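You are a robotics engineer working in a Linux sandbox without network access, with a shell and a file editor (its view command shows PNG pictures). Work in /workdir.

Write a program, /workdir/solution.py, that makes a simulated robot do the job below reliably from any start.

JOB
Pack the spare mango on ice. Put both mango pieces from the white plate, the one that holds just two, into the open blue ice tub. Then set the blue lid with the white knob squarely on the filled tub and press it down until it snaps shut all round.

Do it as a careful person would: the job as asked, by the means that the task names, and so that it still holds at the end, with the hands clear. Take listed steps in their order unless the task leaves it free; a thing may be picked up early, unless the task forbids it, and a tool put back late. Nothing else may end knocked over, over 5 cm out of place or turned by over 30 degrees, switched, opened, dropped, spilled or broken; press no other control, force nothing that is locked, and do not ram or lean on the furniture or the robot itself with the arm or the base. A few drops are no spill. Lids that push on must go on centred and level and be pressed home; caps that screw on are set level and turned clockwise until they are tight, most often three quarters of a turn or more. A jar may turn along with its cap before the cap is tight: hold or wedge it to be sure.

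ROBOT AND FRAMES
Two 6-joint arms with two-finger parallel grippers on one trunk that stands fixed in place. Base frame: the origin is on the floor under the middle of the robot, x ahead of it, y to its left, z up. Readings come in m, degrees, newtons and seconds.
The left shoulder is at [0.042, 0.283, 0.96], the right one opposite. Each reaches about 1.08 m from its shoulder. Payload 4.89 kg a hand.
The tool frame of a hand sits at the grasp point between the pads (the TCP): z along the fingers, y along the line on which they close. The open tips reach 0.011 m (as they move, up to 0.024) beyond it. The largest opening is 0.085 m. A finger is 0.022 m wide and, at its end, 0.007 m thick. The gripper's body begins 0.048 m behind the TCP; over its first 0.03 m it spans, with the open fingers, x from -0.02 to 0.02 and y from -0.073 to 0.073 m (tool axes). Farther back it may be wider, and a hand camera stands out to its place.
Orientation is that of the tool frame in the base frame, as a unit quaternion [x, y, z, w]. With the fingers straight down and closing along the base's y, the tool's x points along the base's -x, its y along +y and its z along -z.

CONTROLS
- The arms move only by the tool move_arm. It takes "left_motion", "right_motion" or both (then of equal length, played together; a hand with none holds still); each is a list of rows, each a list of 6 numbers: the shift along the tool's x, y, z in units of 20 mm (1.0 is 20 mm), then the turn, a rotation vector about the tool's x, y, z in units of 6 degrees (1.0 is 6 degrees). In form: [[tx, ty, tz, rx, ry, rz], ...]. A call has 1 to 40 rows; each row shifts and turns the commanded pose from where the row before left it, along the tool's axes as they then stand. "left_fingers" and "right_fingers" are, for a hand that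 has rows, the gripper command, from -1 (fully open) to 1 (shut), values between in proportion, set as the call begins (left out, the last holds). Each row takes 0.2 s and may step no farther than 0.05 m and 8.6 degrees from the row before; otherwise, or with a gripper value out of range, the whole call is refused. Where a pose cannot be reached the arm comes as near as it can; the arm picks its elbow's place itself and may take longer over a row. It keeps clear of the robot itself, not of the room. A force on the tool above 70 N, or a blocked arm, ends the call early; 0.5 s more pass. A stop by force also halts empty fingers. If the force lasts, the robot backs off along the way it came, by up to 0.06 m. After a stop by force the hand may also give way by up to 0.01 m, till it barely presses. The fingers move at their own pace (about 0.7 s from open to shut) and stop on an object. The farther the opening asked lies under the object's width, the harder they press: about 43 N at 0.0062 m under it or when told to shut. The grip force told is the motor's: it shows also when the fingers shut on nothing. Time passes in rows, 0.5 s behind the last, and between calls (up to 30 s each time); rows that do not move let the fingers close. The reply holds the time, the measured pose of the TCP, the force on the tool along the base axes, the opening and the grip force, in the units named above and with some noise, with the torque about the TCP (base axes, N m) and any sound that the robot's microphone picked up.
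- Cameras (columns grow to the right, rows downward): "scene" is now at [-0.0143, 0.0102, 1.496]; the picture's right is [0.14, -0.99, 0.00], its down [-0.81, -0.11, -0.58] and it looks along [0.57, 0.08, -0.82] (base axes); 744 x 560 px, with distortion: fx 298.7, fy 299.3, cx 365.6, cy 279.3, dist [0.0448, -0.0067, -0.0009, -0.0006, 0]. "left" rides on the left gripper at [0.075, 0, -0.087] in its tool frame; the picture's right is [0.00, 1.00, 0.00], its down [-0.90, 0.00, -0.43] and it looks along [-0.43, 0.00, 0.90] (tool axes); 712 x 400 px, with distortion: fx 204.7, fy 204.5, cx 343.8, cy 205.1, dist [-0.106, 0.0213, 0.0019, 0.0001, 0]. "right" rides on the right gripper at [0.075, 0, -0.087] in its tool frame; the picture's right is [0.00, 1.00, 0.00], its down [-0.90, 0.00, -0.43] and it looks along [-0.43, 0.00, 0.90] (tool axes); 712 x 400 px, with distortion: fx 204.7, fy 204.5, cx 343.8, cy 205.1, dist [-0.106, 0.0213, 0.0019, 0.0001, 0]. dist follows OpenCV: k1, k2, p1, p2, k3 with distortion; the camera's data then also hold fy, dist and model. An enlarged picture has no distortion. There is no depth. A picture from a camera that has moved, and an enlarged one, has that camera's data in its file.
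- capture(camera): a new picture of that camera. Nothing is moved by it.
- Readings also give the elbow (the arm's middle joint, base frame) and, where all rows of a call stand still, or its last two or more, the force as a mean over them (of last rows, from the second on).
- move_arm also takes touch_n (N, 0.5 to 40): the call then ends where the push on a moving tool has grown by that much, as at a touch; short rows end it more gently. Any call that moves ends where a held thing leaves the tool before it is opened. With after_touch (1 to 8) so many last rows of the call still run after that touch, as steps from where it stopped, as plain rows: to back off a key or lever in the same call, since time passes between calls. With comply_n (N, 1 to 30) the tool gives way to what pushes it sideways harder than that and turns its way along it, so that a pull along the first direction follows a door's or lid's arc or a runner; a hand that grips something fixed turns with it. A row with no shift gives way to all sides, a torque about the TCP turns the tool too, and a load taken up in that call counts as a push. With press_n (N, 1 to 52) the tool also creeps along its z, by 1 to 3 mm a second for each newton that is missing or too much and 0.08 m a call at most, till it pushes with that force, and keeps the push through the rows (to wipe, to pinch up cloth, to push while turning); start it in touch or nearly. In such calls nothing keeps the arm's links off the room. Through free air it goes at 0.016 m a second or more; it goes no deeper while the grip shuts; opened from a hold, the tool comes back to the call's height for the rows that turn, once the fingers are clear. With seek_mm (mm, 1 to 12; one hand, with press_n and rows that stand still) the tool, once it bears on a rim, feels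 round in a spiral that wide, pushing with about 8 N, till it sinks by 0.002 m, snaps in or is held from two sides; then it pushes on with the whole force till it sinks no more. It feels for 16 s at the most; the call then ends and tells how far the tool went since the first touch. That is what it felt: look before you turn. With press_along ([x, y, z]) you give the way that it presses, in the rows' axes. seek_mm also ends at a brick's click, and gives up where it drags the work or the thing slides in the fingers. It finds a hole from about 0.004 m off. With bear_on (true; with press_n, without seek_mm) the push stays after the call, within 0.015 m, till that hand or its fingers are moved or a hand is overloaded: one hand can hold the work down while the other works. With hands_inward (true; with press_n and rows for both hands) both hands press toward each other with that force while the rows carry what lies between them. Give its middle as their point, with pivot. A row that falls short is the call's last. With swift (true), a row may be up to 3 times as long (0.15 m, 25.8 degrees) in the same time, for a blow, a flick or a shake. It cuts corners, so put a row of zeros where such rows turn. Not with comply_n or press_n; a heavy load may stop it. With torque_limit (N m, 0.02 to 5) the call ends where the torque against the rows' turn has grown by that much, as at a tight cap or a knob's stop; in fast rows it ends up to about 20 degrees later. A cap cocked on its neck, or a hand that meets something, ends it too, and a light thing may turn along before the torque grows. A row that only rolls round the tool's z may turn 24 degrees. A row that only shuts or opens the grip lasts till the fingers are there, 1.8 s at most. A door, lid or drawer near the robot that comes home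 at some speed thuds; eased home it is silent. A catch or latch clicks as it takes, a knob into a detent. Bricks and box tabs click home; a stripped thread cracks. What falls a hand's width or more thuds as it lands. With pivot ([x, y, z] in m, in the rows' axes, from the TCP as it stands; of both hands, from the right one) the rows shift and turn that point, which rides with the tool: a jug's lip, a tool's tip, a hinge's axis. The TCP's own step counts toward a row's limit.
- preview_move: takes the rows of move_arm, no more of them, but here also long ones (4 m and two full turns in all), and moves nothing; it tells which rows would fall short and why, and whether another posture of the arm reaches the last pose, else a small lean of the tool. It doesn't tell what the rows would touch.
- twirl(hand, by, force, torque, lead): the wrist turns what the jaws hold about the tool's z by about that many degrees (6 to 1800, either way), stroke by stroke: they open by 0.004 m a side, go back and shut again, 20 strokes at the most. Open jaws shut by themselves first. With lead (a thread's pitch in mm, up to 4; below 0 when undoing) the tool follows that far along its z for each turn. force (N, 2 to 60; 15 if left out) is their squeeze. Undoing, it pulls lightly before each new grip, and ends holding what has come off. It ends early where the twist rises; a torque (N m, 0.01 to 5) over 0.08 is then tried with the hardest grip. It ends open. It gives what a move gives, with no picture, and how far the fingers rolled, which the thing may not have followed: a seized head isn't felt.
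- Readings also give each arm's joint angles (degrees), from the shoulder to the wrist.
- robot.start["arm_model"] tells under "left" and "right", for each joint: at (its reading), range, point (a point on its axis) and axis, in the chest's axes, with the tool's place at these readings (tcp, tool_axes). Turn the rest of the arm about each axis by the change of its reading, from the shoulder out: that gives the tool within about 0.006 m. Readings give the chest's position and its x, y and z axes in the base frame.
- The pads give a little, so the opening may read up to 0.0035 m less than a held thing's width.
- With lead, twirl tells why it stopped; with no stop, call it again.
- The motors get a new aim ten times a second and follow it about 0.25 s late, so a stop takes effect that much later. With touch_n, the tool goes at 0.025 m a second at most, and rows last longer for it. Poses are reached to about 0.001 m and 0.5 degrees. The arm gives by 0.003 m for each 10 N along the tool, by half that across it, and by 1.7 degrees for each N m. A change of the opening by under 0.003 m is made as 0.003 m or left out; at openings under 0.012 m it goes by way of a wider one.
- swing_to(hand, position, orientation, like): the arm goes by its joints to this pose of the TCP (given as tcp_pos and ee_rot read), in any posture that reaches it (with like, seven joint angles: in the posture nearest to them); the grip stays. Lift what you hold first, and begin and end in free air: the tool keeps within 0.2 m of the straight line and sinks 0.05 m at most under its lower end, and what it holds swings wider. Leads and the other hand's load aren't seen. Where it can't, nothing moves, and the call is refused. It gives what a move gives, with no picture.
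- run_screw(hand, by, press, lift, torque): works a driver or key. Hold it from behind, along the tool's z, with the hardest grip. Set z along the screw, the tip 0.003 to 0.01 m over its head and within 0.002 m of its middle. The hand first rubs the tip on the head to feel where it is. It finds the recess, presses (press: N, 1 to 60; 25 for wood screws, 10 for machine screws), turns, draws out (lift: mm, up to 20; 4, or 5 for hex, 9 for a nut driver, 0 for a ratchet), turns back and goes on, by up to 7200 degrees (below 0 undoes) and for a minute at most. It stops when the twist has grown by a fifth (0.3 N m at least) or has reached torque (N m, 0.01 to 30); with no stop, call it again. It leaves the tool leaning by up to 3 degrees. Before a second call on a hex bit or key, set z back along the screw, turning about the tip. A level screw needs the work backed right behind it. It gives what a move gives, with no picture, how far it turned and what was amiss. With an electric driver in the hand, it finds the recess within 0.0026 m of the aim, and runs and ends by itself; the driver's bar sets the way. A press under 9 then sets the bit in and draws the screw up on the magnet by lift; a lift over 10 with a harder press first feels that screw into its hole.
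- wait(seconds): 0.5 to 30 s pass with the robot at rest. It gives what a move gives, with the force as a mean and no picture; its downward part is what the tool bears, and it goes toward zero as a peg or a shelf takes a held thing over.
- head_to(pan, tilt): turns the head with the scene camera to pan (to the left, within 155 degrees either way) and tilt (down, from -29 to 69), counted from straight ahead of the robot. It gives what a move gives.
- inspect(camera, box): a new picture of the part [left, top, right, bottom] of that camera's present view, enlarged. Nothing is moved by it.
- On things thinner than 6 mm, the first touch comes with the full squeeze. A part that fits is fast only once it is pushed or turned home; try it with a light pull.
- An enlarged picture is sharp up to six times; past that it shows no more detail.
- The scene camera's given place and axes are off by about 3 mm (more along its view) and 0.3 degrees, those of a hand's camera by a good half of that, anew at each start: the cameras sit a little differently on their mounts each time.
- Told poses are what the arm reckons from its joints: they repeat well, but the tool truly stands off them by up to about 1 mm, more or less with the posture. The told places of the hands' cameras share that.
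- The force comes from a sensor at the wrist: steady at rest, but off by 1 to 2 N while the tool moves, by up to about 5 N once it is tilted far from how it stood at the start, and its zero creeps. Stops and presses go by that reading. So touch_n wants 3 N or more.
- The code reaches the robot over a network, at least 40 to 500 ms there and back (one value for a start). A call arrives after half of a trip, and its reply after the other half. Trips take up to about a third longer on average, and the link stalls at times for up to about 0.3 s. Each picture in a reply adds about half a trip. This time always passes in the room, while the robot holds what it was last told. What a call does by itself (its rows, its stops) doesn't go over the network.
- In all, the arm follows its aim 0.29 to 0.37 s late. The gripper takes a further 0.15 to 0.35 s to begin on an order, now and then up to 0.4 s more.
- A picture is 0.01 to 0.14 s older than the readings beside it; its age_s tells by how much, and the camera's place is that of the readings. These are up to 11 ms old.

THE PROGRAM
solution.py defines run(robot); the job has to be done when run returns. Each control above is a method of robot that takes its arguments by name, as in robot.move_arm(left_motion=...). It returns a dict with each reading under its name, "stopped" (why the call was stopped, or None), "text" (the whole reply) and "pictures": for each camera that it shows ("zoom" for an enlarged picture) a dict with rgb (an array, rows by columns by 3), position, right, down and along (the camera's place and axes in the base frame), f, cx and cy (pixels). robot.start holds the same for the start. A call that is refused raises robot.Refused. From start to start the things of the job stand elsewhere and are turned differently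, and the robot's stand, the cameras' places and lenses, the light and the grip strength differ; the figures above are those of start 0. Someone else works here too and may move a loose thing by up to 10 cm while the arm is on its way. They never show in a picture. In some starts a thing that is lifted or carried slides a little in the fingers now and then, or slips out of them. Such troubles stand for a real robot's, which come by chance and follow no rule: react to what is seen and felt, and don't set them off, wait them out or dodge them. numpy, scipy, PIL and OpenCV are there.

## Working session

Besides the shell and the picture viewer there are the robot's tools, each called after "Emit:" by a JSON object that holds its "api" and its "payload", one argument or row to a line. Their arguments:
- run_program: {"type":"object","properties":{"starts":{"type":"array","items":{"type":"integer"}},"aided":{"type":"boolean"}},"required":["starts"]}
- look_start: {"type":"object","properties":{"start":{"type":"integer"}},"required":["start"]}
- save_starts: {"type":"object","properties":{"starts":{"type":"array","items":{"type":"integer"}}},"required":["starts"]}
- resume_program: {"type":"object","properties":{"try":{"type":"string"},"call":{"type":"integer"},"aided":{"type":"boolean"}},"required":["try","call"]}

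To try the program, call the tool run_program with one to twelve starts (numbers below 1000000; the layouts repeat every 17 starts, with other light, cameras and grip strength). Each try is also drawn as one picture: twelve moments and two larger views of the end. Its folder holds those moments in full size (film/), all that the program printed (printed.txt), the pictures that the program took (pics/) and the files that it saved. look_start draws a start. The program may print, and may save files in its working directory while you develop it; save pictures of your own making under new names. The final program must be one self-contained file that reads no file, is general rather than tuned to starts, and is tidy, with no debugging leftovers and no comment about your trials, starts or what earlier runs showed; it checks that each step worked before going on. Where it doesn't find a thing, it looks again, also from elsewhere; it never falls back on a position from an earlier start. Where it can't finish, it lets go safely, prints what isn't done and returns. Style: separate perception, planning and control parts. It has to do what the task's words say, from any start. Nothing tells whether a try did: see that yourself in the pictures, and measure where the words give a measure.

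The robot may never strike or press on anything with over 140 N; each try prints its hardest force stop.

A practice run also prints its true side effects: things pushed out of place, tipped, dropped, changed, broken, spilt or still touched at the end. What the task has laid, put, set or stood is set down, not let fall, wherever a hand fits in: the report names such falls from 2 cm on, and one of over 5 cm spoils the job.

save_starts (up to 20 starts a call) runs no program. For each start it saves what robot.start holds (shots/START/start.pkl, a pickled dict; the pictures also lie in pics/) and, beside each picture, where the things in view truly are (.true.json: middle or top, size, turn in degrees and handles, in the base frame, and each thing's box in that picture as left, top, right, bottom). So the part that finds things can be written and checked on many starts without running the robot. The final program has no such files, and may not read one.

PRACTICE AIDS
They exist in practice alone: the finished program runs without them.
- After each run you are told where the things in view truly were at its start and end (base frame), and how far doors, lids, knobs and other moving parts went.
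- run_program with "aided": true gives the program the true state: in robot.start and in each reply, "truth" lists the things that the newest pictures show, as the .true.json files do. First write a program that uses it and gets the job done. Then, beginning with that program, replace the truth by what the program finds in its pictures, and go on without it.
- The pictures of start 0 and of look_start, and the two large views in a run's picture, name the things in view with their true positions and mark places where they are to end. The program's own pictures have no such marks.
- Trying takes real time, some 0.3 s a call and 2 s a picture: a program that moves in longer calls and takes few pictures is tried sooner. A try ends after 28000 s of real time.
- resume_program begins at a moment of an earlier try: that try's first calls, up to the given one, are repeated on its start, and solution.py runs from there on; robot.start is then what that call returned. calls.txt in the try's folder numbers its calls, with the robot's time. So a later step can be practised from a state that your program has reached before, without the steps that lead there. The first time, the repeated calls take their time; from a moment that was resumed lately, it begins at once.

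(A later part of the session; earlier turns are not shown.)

View /workdir/pics/m0.png

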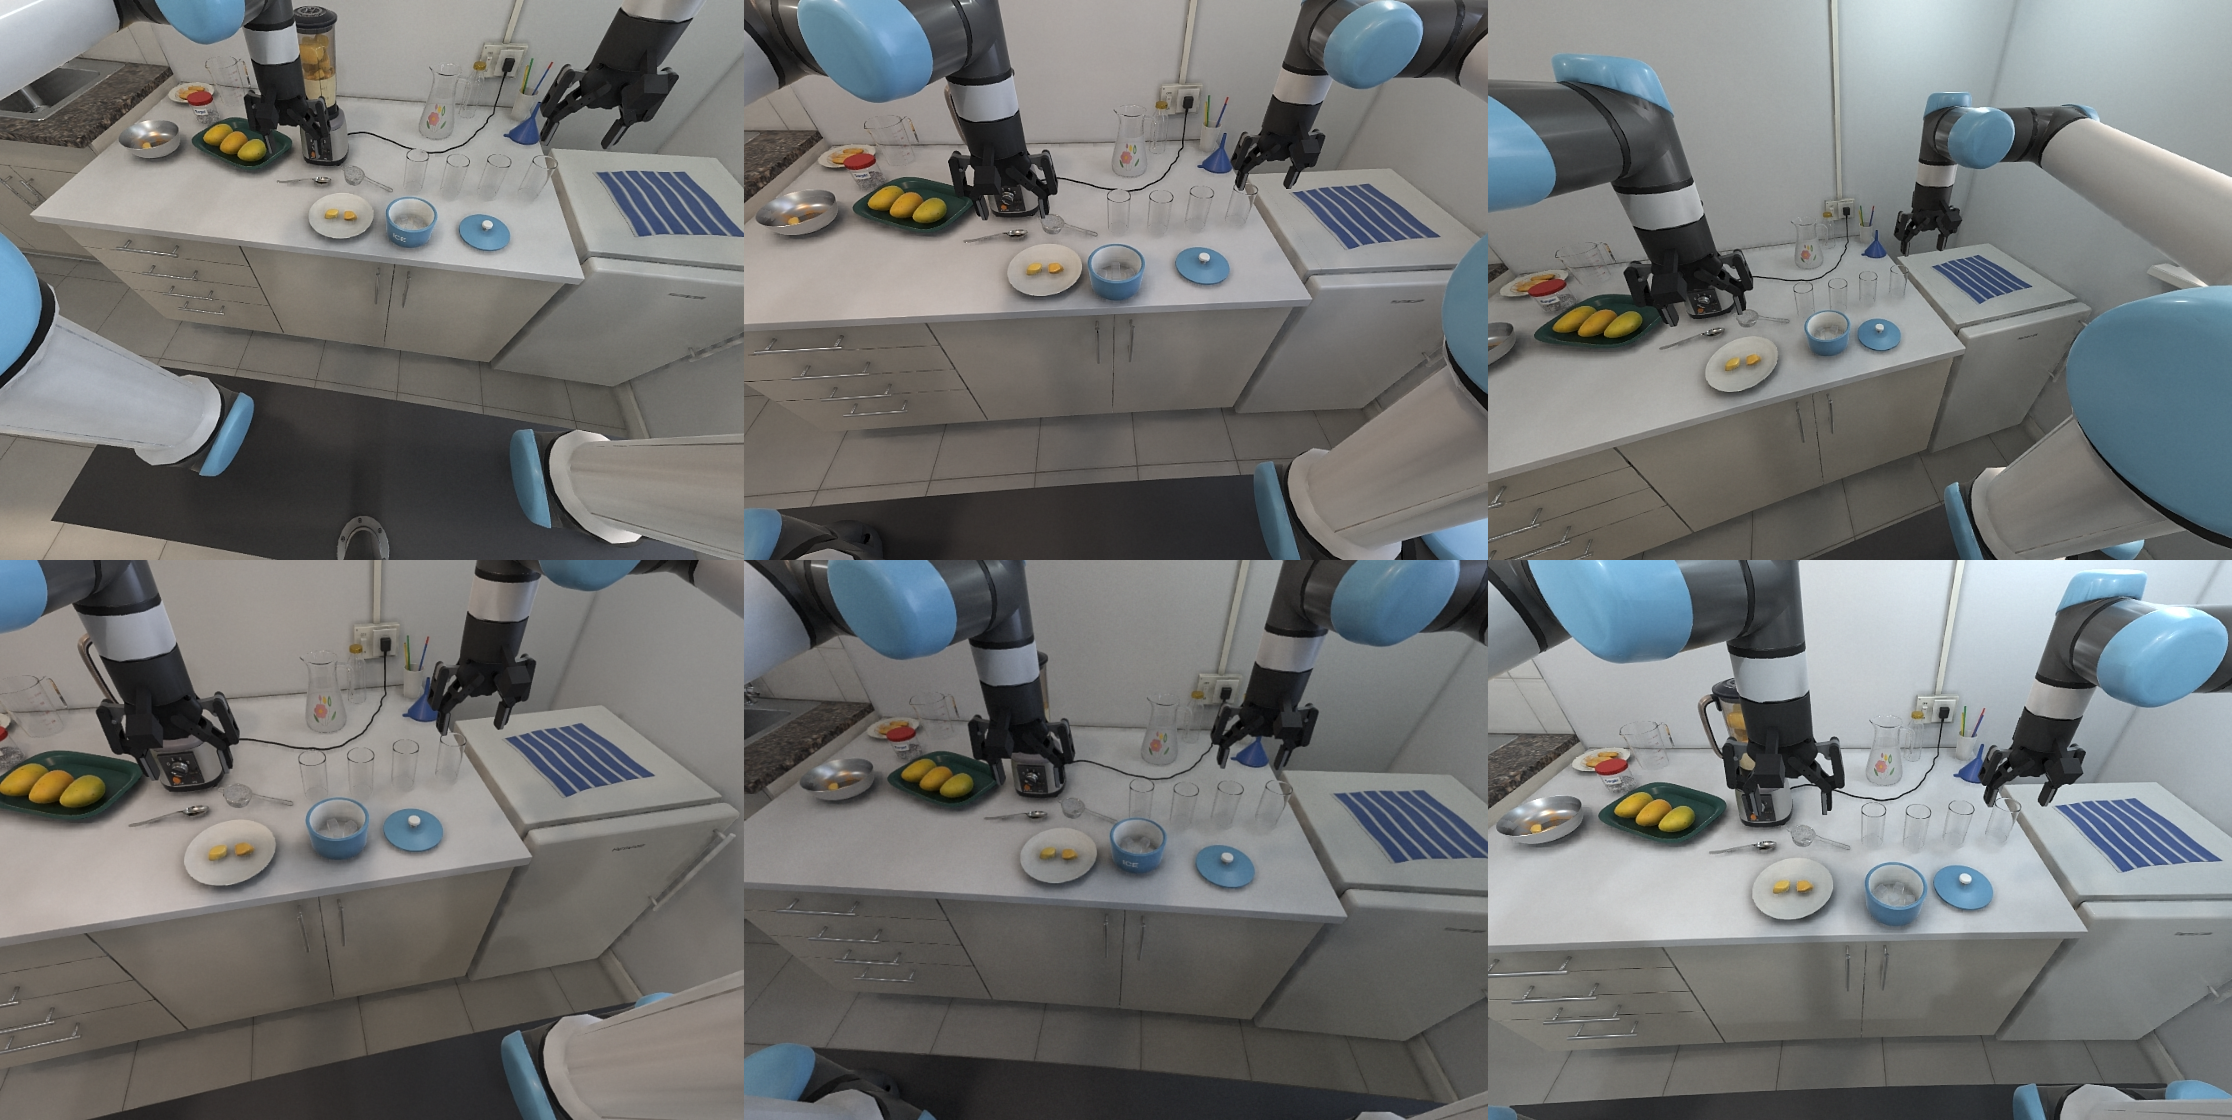

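View /workdir/pics/m1.png

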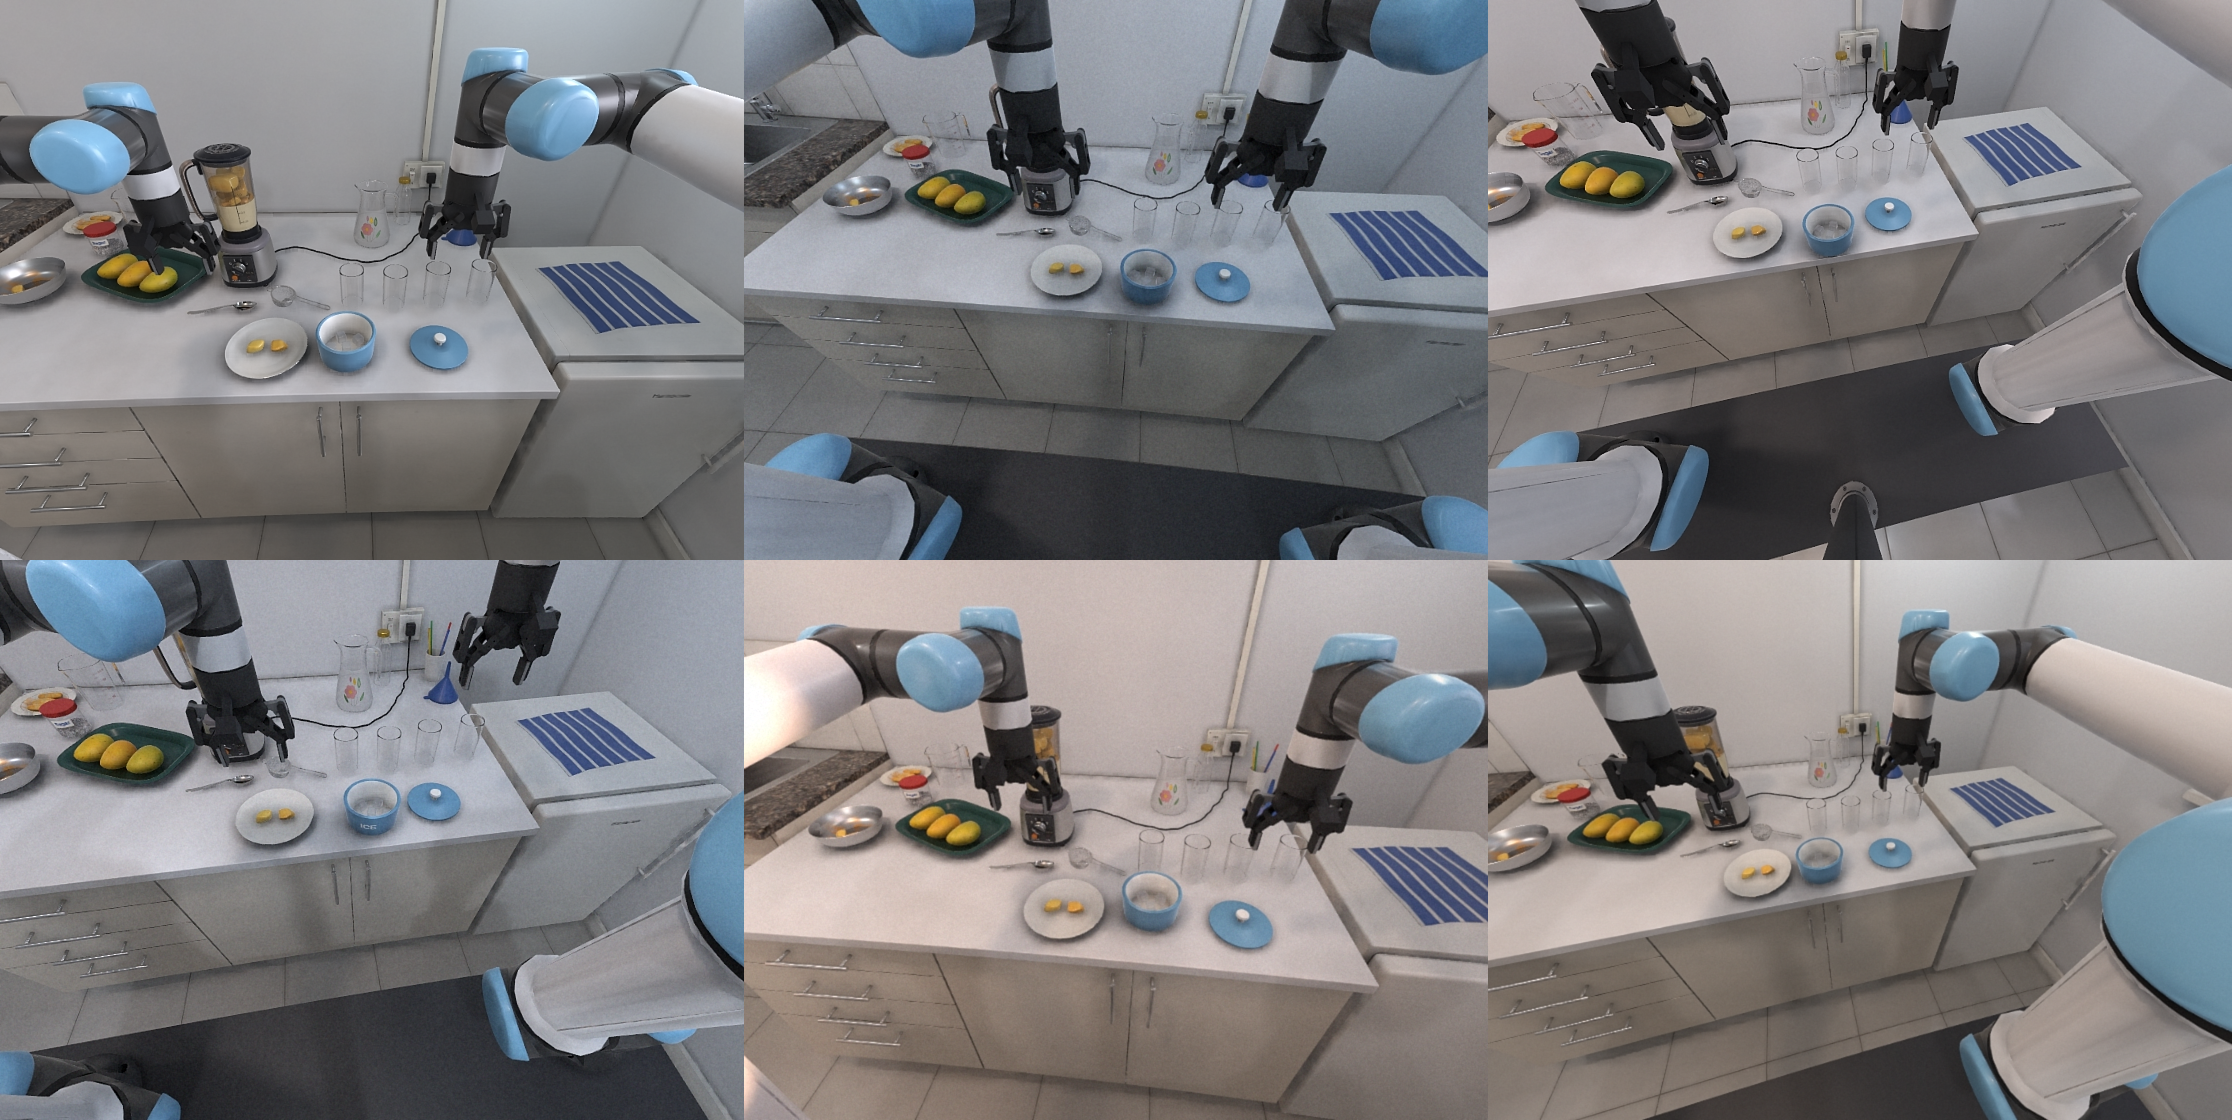

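View /workdir/pics/m2.png

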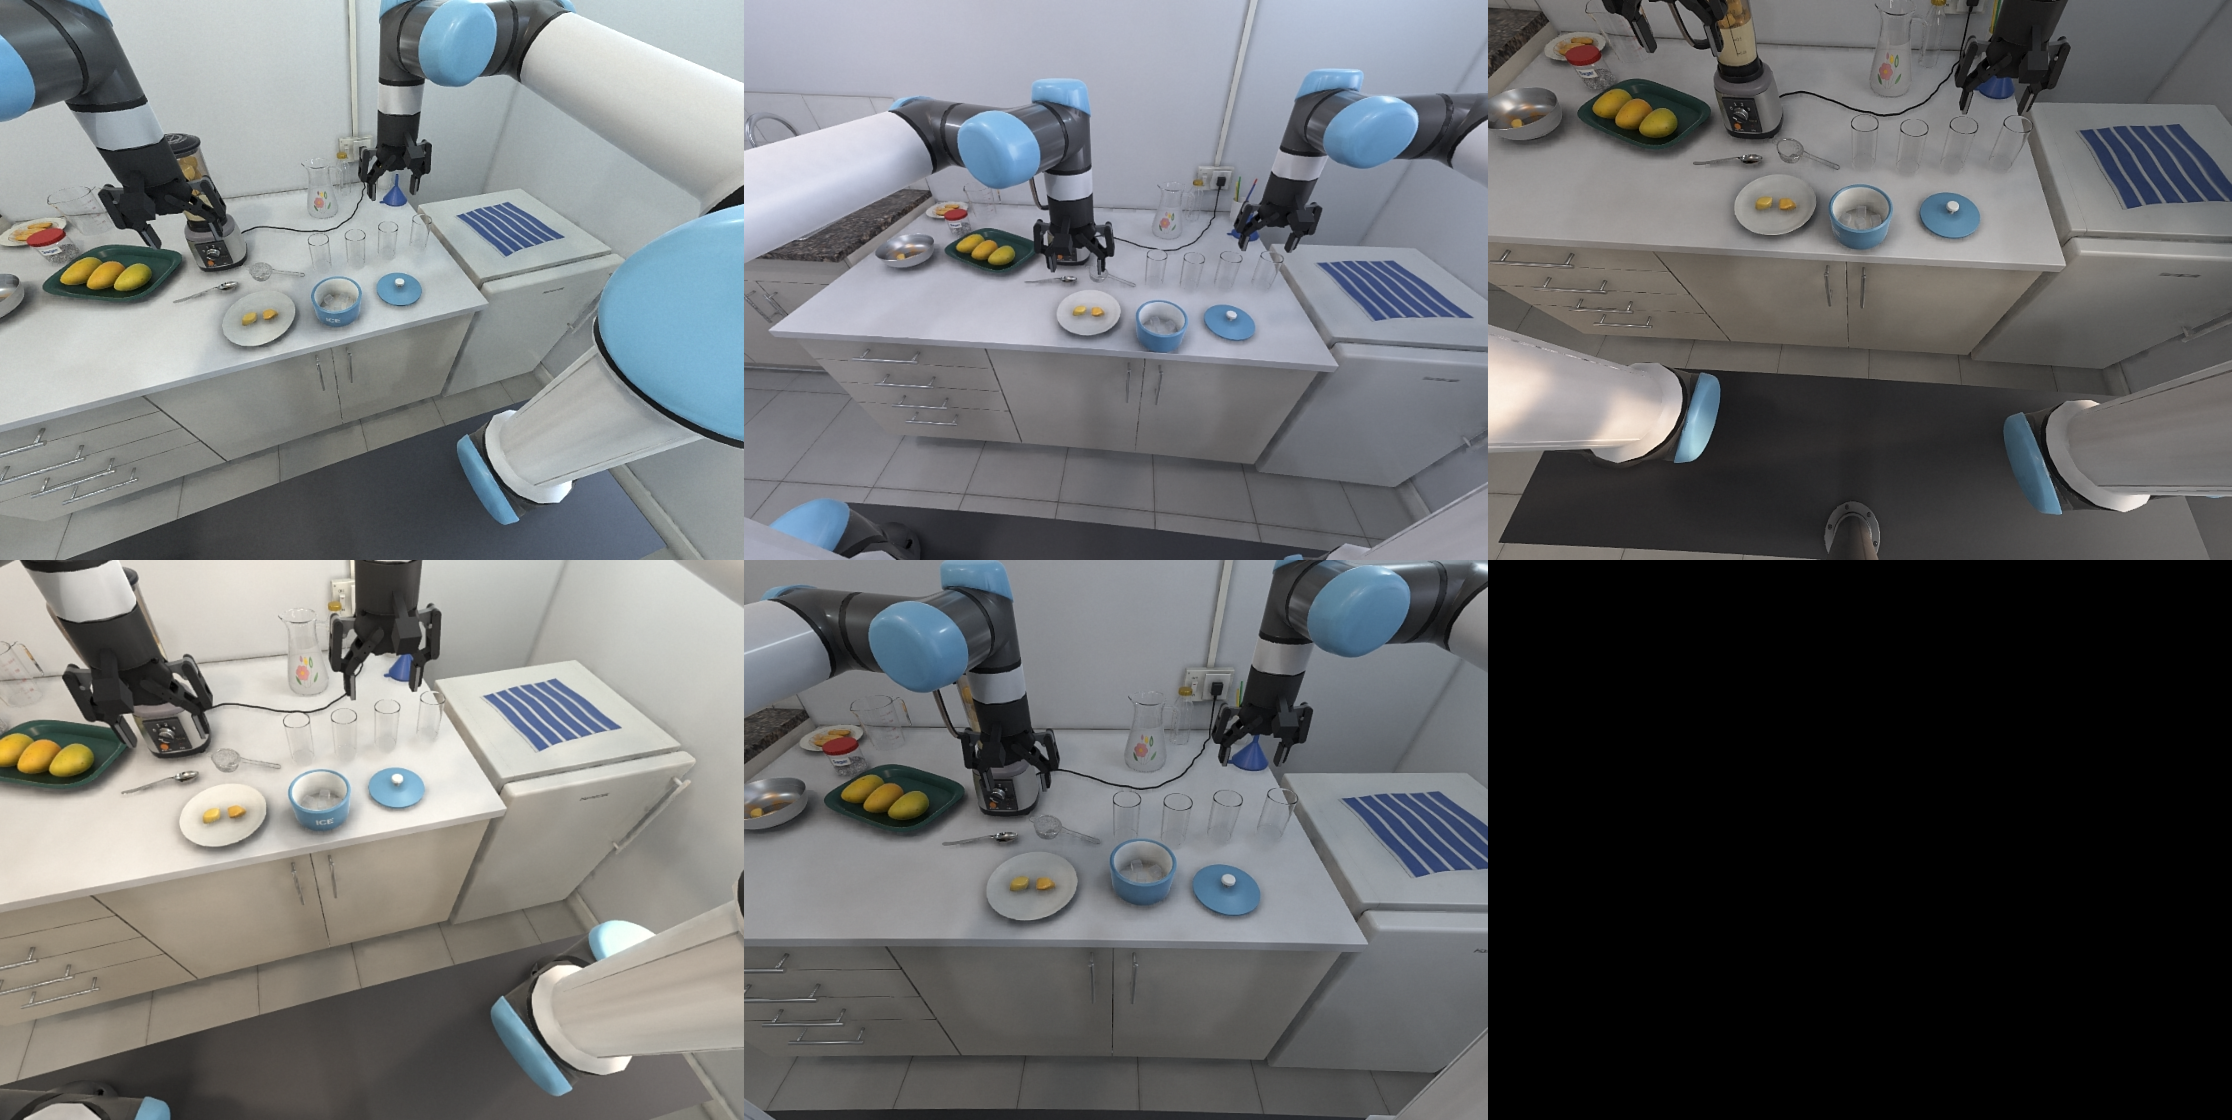

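```bash
cd /workdir; mkdir -p dev; cat > dev/base.py <<'E'
import numpy as np, cv2, json, pickle
from scipy.spatial.transform import Rotation as Rot
DOWN = np.diag([-1.0, 1.0, -1.0])
def ori(yaw=0.0, pitch=0.0):
    return Rot.from_euler('z', yaw, degrees=True).as_matrix() @ Rot.from_euler('y', pitch, degrees=True).as_matrix() @ DOWN
class Arm:
    def __init__(s, robot, side):
        s.robot, s.side = robot, side
        s.take(robot.start)
    def take(s, r):
        s.r = r
        s.p = np.array(r[s.side+'_tcp_pos']); s.R = Rot.from_quat(r[s.side+'_ee_rot']).as_matrix()
        s.f = np.array(r[s.side+'_ft_force']); s.w = r[s.side+'_grip_width']; s.g = r[s.side+'_grip_force']
    def rows(s, p, R, step=0.04, turn=7.0, p0=None, R0=None):
        p0 = s.p if p0 is None else p0; R0 = s.R if R0 is None else R0
        rv = Rot.from_matrix(R0.T @ R).as_rotvec()
        n = int(max(1, np.ceil(np.linalg.norm(p-p0)/step), np.ceil(np.degrees(np.linalg.norm(rv))/turn)))
        out = []; Rk = R0
        for k in range(n):
            out.append([*(Rk.T @ (p-p0)/n/0.02), *(np.degrees(rv)/n/6)])
            Rk = Rk @ Rot.from_rotvec(rv/n).as_matrix()
        return [[float(v) for v in r] for r in out]
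    def call(s, rows, fingers=None, **kw):
        a = {s.side+'_motion': rows}
        if fingers is not None: a[s.side+'_fingers'] = float(fingers)
        r = s.robot.move_arm(**a, **kw); s.take(r); return r
    def go(s, p, R=None, step=0.04, fingers=None, **kw):
        R = s.R if R is None else R
        return s.call(s.rows(np.array(p, float), R, step), fingers, **kw)
def thing(tr, name):
    tr = tr['things'] if isinstance(tr, dict) else tr
    return [t for t in tr if t['name'] == name]
E
cat dev/base.py > solution.py; cat >> solution.py <<'E'
def run(robot):
    tr = robot.start['truth']
    print(type(tr), tr if not isinstance(tr, list) else tr[:2])
    tub = np.array(thing(tr,'ice tub')[0]['centre']); lid = np.array(thing(tr,'ice tub lid')[0]['centre'])
    pl = np.array(thing(tr,'side plate')[0]['centre'])
    L, R = Arm(robot,'left'), Arm(robot,'right')
    r = robot.inspect(camera='scene', box=[300,180,424,273]); print(r['text']); print({k:v for k,v in r['pictures']['zoom'].items() if k!='rgb'}, r['pictures']['zoom']['rgb'].shape)
    r = robot.inspect(camera='scene', box=[390,180,514,273])
    r = L.go([pl[0]-0.02, pl[1], 0.97], ori()); print(r['text']); print(r.keys(), r['pictures'].keys())
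    r = robot.capture(camera='left'); print(r['text'])
    r = robot.inspect(camera='left', box=[244,120,444,260]); print({k:v for k,v in r['pictures']['zoom'].items() if k!='rgb'}, r['pictures']['zoom']['rgb'].shape)
    r = L.go([pl[0]-0.10, pl[1], 0.93], ori(0,-35)); print(r['text'])
    r = robot.inspect(camera='left', box=[244,120,444,260])
    r = L.go([pl[0]-0.02, pl[1], 1.02], ori()); 
    r = L.go([tub[0]-0.02, tub[1], 1.02], ori()); print(r['text'])
    r = robot.capture(camera='left')
    r = robot.inspect(camera='left', box=[224,100,464,280])
    r = L.go([pl[0]-0.1, pl[1]+0.1, 1.1], ori()); 
    r = R.go([lid[0]-0.02, lid[1], 0.98], ori()); print(r['text'])
    r = robot.capture(camera='right')
    r = robot.inspect(camera='right', box=[224,100,464,280])
    r = R.go([lid[0]-0.14, lid[1], 0.92], ori(0,-65)); print(r['text'])
    r = robot.capture(camera='right')
    r = robot.inspect(camera='right', box=[224,100,464,280])
    r = R.go([lid[0]-0.17, tub[1], 0.92], ori(0,-65)); print(r['text'])
    r = robot.capture(camera='right')
    r = robot.inspect(camera='right', box=[224,100,464,280])
E
```

```text
(no output)
```

Emit:
{"api": "run_program", "payload": {
  "starts": [0],
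  "aided": true
}}

```text
start 0: the program ran to its end; ended at 26 s after 21 calls; force stops 0; side effects: none; picture: runs/002_start0/film.png
truly, at the start (base frame, m): mango piece middle [0.658, 0.151, 0.867], turned -91.0 degrees; ice tub middle [0.633, -0.029, 0.888], turned -113.0 degrees; mango piece middle [0.66, 0.21, 0.867], turned -90.0 degrees; side plate middle [0.66, 0.18, 0.86], turned -90.0 degrees; ice tub lid middle [0.66, -0.25, 0.871], turned -90.0 degrees; mango piece middle [0.945, 0.282, 1.126], turned -67.0 degrees; spoon middle [0.815, 0.34, 0.859], turned -84.0 degrees; tea strainer middle [0.835, 0.125, 0.874], turned 78.0 degrees
truly, at the end (base frame, m): mango piece middle [0.658, 0.151, 0.867], turned -91.0 degrees; ice tub middle [0.633, -0.029, 0.888], turned -113.0 degrees; mango piece middle [0.66, 0.21, 0.867], turned -90.0 degrees; ice cube middle [0.595, -0.026, 0.87], turned 175.0 degrees; ice cube middle [0.618, -0.064, 0.87], turned -113.0 degrees; ice cube middle [0.624, 0.008, 0.87], turned 103.0 degrees; ice cube middle [0.633, -0.029, 0.87], turned -113.0 degrees; ice cube middle [0.662, -0.054, 0.87], turned -41.0 degrees; ice cube middle [0.666, -0.009, 0.87], turned 31.0 degrees; side plate middle [0.66, 0.18, 0.86], turned -90.0 degrees; ice tub lid middle [0.66, -0.25, 0.871], turned -90.0 degrees; drinking glass middle [0.835, -0.03, 0.912], turned -90.0 degrees; drinking glass middle [0.825, -0.15, 0.912], turned -70.0 degrees; spoon middle [0.815, 0.34, 0.859], turned -84.0 degrees; blender speed dial middle [0.895, 0.3, 0.936], turned to 0.0 degrees (shut 0.0, open 120.0); tea strainer middle [0.835, 0.125, 0.874], turned 78.0 degrees
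truly, parts that move: blender speed dial turns from 0 (shut) to 120 (open) degrees: 0 at the start, 0 to 0 on the way, 0 at the end; left counter cupboard door turns from 0 (shut) to 108 (open) degrees: 0 at the start, 0 to 0 on the way, 0 at the end
 [-0.0002, -0.0001, 0.9601]
chest axes: [[1.0, -0.0001, 0.0], [0.0001, 1.0, 0.0], [0.0, 0.0, 1.0]]
head pan, tilt: [8.1, 54.6]
clock: 17.9
left_tcp_pos: [0.5585, 0.2801, 1.1007]
left_ee_rot: [-0.002, 1.0, 0.001, 0.0]
left_ft_force: [0.5, -0.6, -0.1]
left_torque: [0.07, 0.04, -0.01]
left_grip_width: 0.0853
left_grip_force: 0.2
left_joint angles: [0.7, 1.4, 0.0, 94.8, 96.2, 90.1, 1.0]
left_elbow: [0.0699, 0.413, 1.385]
right_tcp_pos: [0.6397, -0.2496, 0.9796]
right_ee_rot: [0.0, 1.0, 0.0, -0.001]
right_ft_force: [0.0, 0.1, 0.4]
right_torque: [-0.02, -0.01, 0.01]
right_grip_width: 0.0853
right_grip_force: 0.0
right_joint angles: [3.6, 17.1, 0.0, 94.5, 111.5, 90.0, 3.6]
right_elbow: [0.184, -0.4051, 1.366]
right joints allow a turn about the tool's z of: [170.0, -170.0]
chest position: [-0.0002, -0.0001, 0.9601]
chest axes: [[1.0, 0.0, 0.0], [0.0, 1.0, 0.0], [0.0, 0.0, 1.0]]
head pan, tilt: [8.1, 54.6]
clock: 22.0
left_tcp_pos: [0.5586, 0.2802, 1.1006]
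left_ee_rot: [-0.003, 1.0, 0.001, 0.0]
left_ft_force: [-0.4, -1.0, -1.1]
left_torque: [0.12, -0.09, -0.01]
left_grip_width: 0.0853
left_grip_force: 0.0
left_joint angles: [0.7, 1.4, 0.0, 94.8, 96.2, 90.1, 1.0]
left_elbow: [0.0699, 0.413, 1.385]
right_tcp_pos: [0.5202, -0.2496, 0.9204]
right_ee_rot: [0.0, 0.843, 0.0, 0.537]
right_ft_force: [-0.4, -1.2, -0.6]
right_torque: [0.16, -0.12, 0.16]
right_grip_width: 0.0853
right_grip_force: 0.0
right_joint angles: [8.2, 31.0, 0.0, 148.8, 244.6, 97.5, 3.5]
right_elbow: [0.2761, -0.3819, 1.324]
right joints allow a turn about the tool's z of: [170.0, -170.0]
chest position: [-0.0001, -0.0001, 0.9601]
chest axes: [[1.0, 0.0, 0.0], [0.0, 1.0, 0.0], [0.0, 0.0, 1.0]]
head pan, tilt: [8.1, 54.6]
clock: 25.3
left_tcp_pos: [0.5585, 0.28, 1.1006]
left_ee_rot: [-0.002, 1.0, 0.001, 0.0]
left_ft_force: [-0.4, -0.6, -1.2]
left_torque: [0.06, -0.08, -0.01]
left_grip_width: 0.0853
left_grip_force: 0.0
left_joint angles: [0.8, 1.4, 0.0, 94.7, 96.2, 90.1, 1.0]
left_elbow: [0.0699, 0.413, 1.385]
right_tcp_pos: [0.4907, -0.029, 0.9199]
right_ee_rot: [0.002, 0.843, -0.001, 0.538]
right_ft_force: [-1.3, -1.6, -1.2]
right_torque: [0.2, -0.26, 0.22]
right_grip_width: 0.0853
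right_grip_force: 0.1
right_joint angles: [44.2, 34.8, 0.0, 126.3, 218.1, 129.3, 22.4]
right_elbow: [0.229, -0.2459, 1.3089]
right joints allow a turn about the tool's z of: [150.0, -190.0]
chest position: [-0.0002, -0.0001, 0.9601]
chest axes: [[1.0, 0.0, 0.0], [0.0, 1.0, 0.0], [0.0, 0.0, 1.0]]
head pan, tilt: [8.1, 54.6]
```

```bash
cd /workdir/runs/002_start0; ls . pics; cat calls.txt | cut -c1-200; grep -v -E "^(left|right|chest|head)" printed.txt | cut -c1-600
```

```text
.:
calls.txt
film
film.png
pics
printed.txt
solution.py

pics:
000_left.json
000_left.png
000_right.json
000_right.png
000_scene.json
000_scene.png
001_zoom.json
001_zoom.png
002_zoom.json
002_zoom.png
004_left.json
004_left.png
005_zoom.json
005_zoom.png
008_zoom.json
008_zoom.png
012_left.json
012_left.png
013_zoom.json
013_zoom.png
017_right.json
017_right.png
018_zoom.json
018_zoom.png
020_right.json
020_right.png
021_zoom.json
021_zoom.png
024_right.json
024_right.png
025_zoom.json
025_zoom.png
1 0.2 s inspect
2 0.8 s inspect
3 3.1 s move_arm
4 3.5 s capture
5 4.0 s inspect
6 6.4 s move_arm
7 6.7 s inspect
8 9.2 s move_arm
9 11.4 s move_arm
10 11.7 s capture
11 12.3 s inspect
12 15.2 s move_arm
13 17.9 s move_arm
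14 18.2 s capture
15 18.7 s inspect
16 22.0 s move_arm
17 22.3 s capture
18 22.9 s inspect
19 25.3 s move_arm
20 25.6 s capture
21 26.2 s inspect
<class 'list'> [{'name': 'mango piece', 'centre': [0.658, 0.151, 0.867], 'size': [0.042, 0.03, 0.022], 'yaw': -91.0, 'tilt': 13, 'foot_top_z': [0.85, 0.883]}, {'name': 'ice tub', 'centre': [0.633, -0.029, 0.888], 'size': [0.144, 0.14, 0.076], 'yaw': -113.0, 'tilt': 0, 'foot_top_z': [0.85, 0.926]}]
6.01 times; it has an f, cx and cy of its own
{'position': array([-0.0143,  0.0102,  1.496 ]), 'right': array([ 0.1401, -0.9901,  0.    ]), 'down': array([-0.8075, -0.1143, -0.5787]), 'along': array([ 0.573 ,  0.0811, -0.8156]), 'f': 1795.7, 'cx': 393.5, 'cy': 596.9, 'age_s': 0.026} (564, 744, 3)
clock: 3.1
dict_keys(['stopped', 'text', 'clock', 'left_tcp_pos', 'left_ee_rot', 'left_ft_force', 'left_torque', 'left_grip_width', 'left_grip_force', 'left_joint angles', 'left_elbow', 'right_tcp_pos', 'right_ee_rot', 'right_ft_force', 'right_torque', 'right_grip_width', 'right_grip_force', 'right_joint angles', 'right_elbow', "left joints allow a turn about the tool's z of", 'chest position', 'chest axes', 'head pan, tilt', 'truth', 'pictures']) dict_keys([])
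taken
{'position': array([0.5642, 0.1802, 1.0569]), 'right': array([-1.e-04,  1.e+00,  4.e-04]), 'down': array([ 9.031e-01, -1.000e-04,  4.294e-01]), 'along': array([ 4.294e-01,  4.000e-04, -9.031e-01]), 'f': 557.3, 'cx': 355.3, 'cy': 243.4, 'age_s': 0.031} (398, 712, 3)
clock: 6.4
clock: 11.4
clock: 17.9
clock: 22.0
clock: 25.3
```

```bash
cd /workdir; cat > dev/mont.py <<'E'
import sys
from PIL import Image, ImageDraw
out=sys.argv[1]; n=int(sys.argv[2]); fs=sys.argv[3:]
sc=1.0
if fs[0].startswith('x'): sc=float(fs[0][1:]); fs=fs[1:]
ims=[Image.open(f).convert('RGB') for f in fs]
ims=[i.resize((int(i.width*sc),int(i.height*sc)),Image.LANCZOS) for i in ims]
w=max(i.width for i in ims); h=max(i.height for i in ims)
W=Image.new('RGB',(w*n,h*((len(ims)+n-1)//n)))
for k,i in enumerate(ims):
    ImageDraw.Draw(i).text((3,3),'/'.join(fs[k].split('/')[-3:]),fill=(255,0,0))
    W.paste(i,(w*(k%n),h*(k//n)))
W.save(out)
E
P=runs/002_start0/pics; python3 dev/mont.py pics/a.png 2 $P/001_zoom.png $P/002_zoom.png; python3 dev/mont.py pics/b.png 2 $P/004_left.png $P/005_zoom.png $P/008_zoom.png $P/012_left.png $P/013_zoom.png;  python3 dev/mont.py pics/c.png 2 $P/017* $P/018*png $P/02*png 2>/dev/null || python3 dev/mont.py pics/c.png 2 $P/017*png $P/018*png $P/02*png
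```

```text
(no output)
```

View /workdir/pics/a.png

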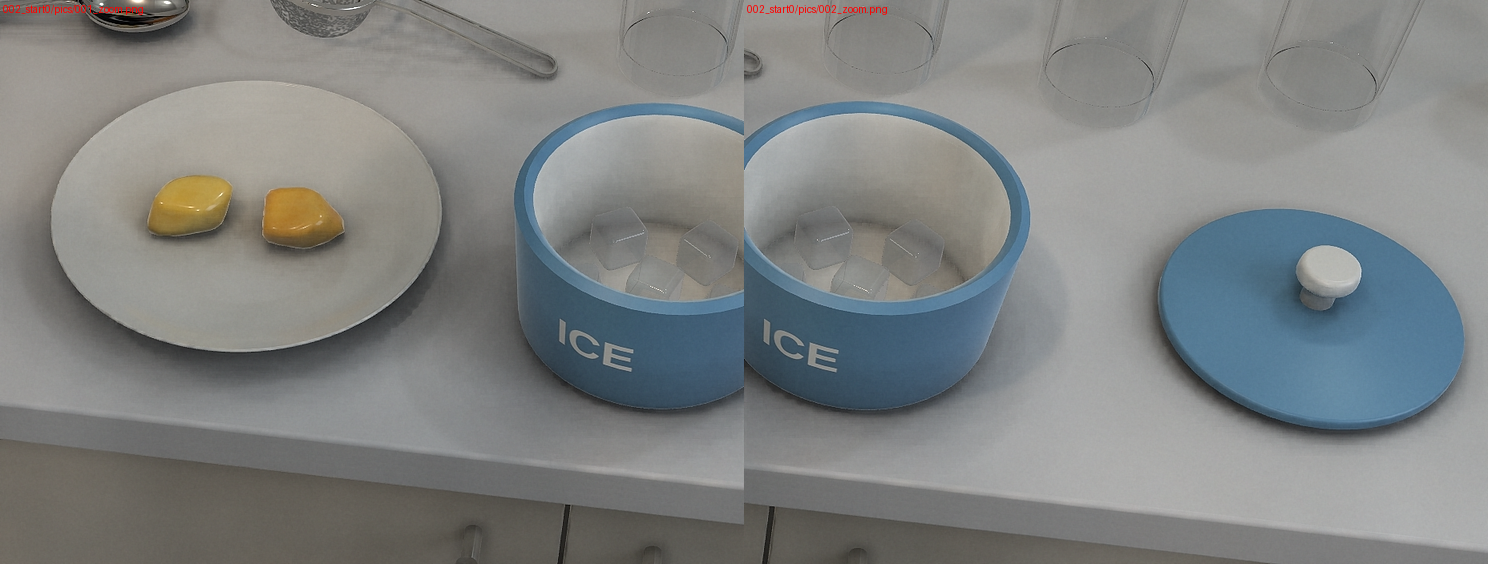

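View /workdir/pics/b.png

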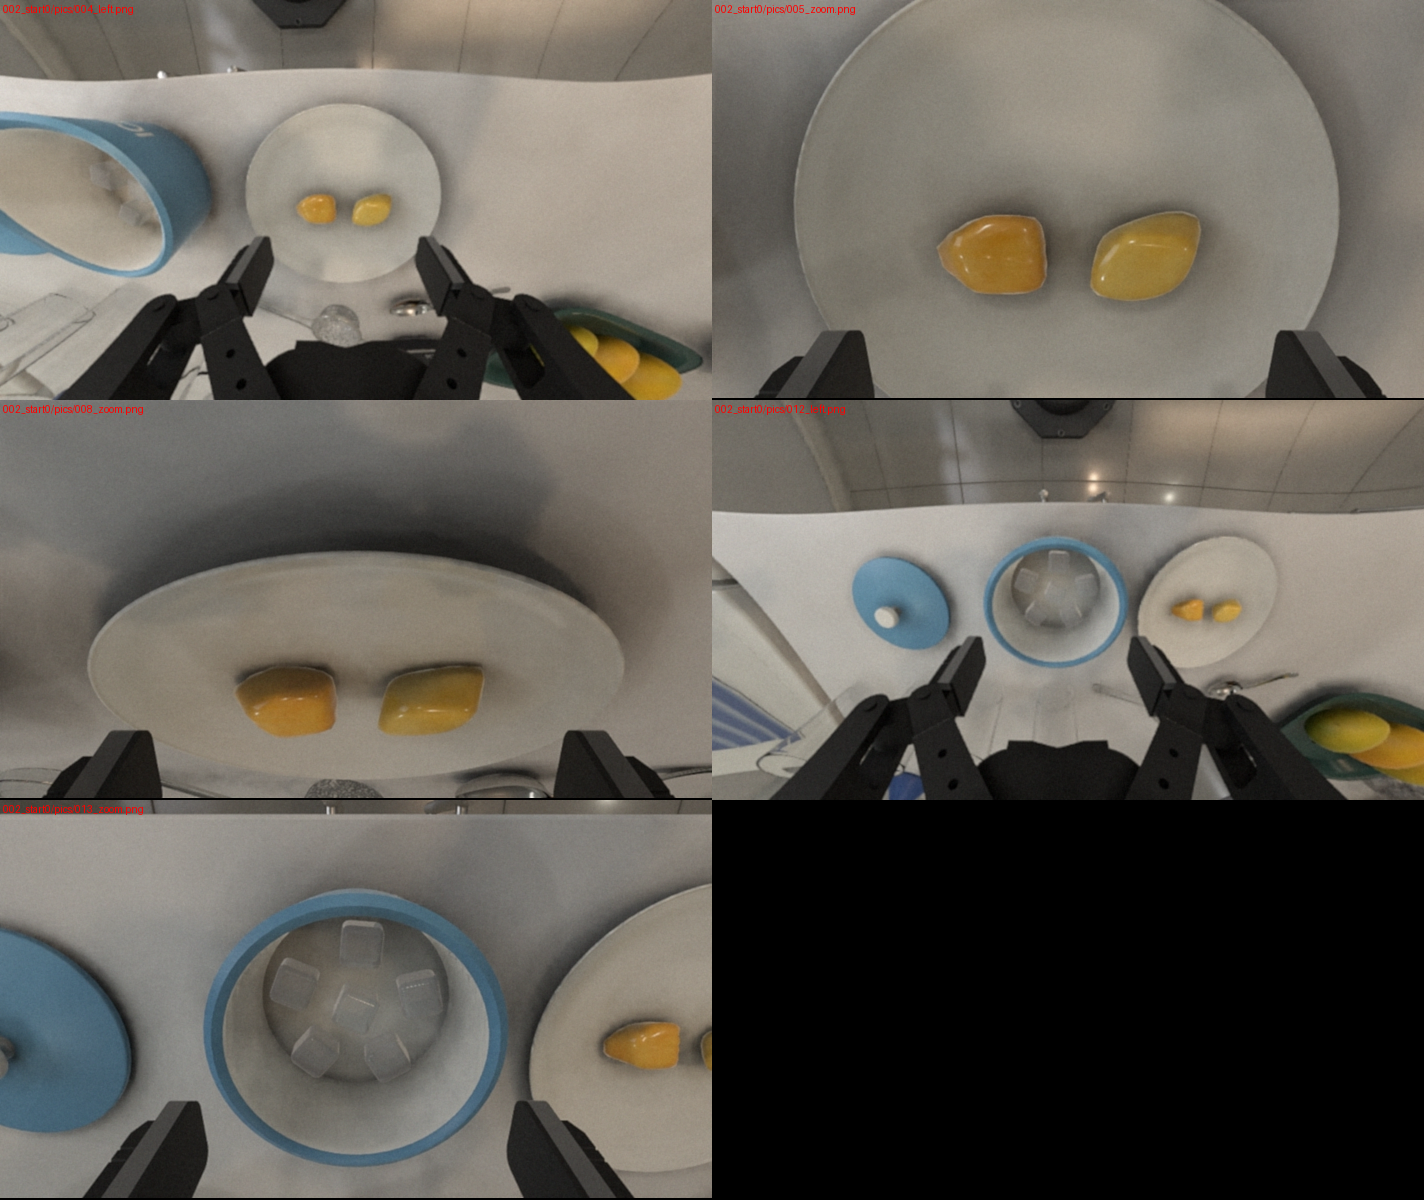

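View /workdir/pics/c.png

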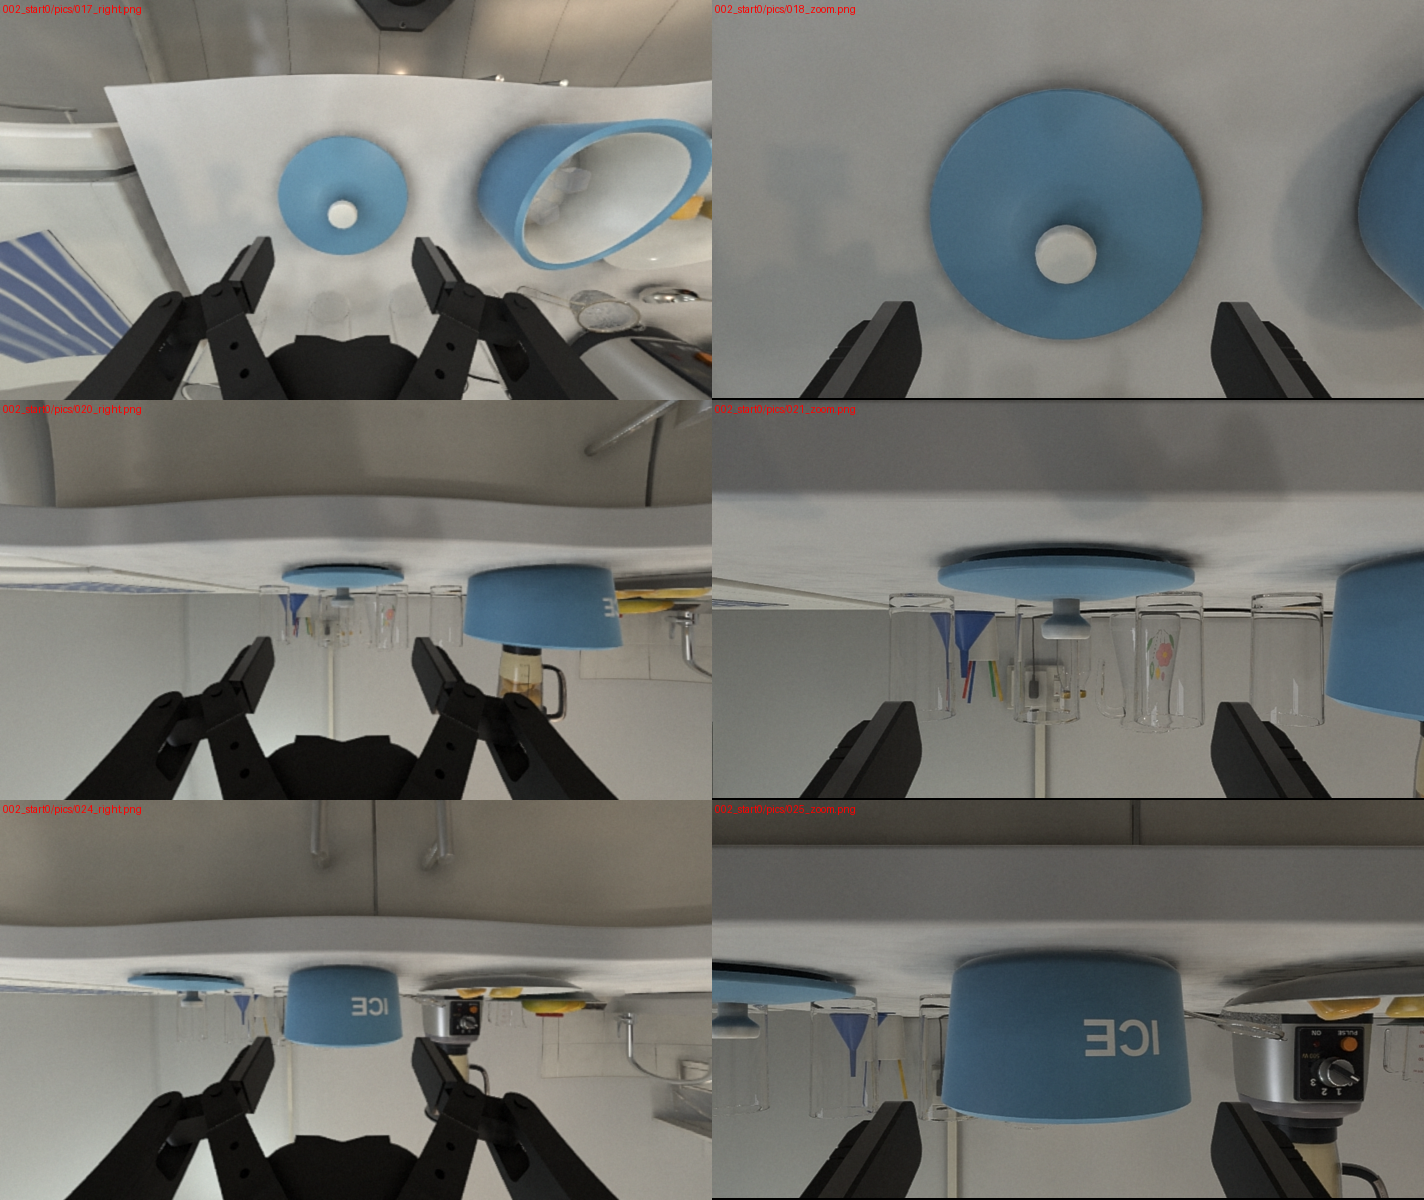

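```bash
cd /workdir; cat > dev/cam.py <<'E'
import numpy as np, json, cv2
def load(path):
    d=json.load(open(path.replace('.png','.json')))
    for k in ('position','right','down','along','dist'):
        if k in d: d[k]=np.array(d[k],float)
    d['rgb']=cv2.imread(path)[:,:,::-1].copy()
    return d
def ray(d,u,v):
    return d['along']+d['right']*(u-d['cx'])/d['f']+d['down']*(v-d['cy'])/d['f']
def proj(d,P):
    P=np.asarray(P)-d['position']; z=P@d['along']
    return np.stack([d['cx']+d['f']*(P@d['right'])/z, d['cy']+d['f']*(P@d['down'])/z],-1)
E
python3 - <<'E'
import sys; sys.path.insert(0,'dev')
from cam import *
def side(f,x0,y0,out):
    d=load(f); print(d['position'])
    ys=np.arange(-0.085,0.085,0.000125); zs=np.arange(0.94,0.84,-0.000125)
    Y,Z=np.meshgrid(ys,zs); P=np.stack([np.full_like(Y,x0),y0+Y,Z],-1)
    uv=proj(d,P).astype(np.float32)
    im=cv2.remap(d['rgb'],uv[...,0],uv[...,1],cv2.INTER_CUBIC)
    im=np.clip(im*1.7,0,255).astype(np.uint8)
    for z in np.arange(0.85,0.94,0.01):
        r=int(round((0.94-z)/0.000125)); im[r,::4]=(255,0,0); cv2.putText(im,'%.2f'%z,(0,r),0,0.5,(255,0,0))
    for y in np.arange(-0.08,0.081,0.01):
        c=int(round((y+0.085)/0.000125)); im[::4,c]=(255,0,0); cv2.putText(im,'%d'%round(y*1000),(c,12),0,0.5,(255,0,0))
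    return im
a=side('runs/002_start0/pics/021_zoom.png',0.66,-0.25,'')
b=side('runs/002_start0/pics/025_zoom.png',0.633,-0.029,'')
cv2.imwrite('pics/a.png',np.vstack([a[320:],b])[:,:,::-1])
E
```

```text
[ 0.4098 -0.2502  0.8896]
[ 0.3801 -0.0291  0.8889]
```

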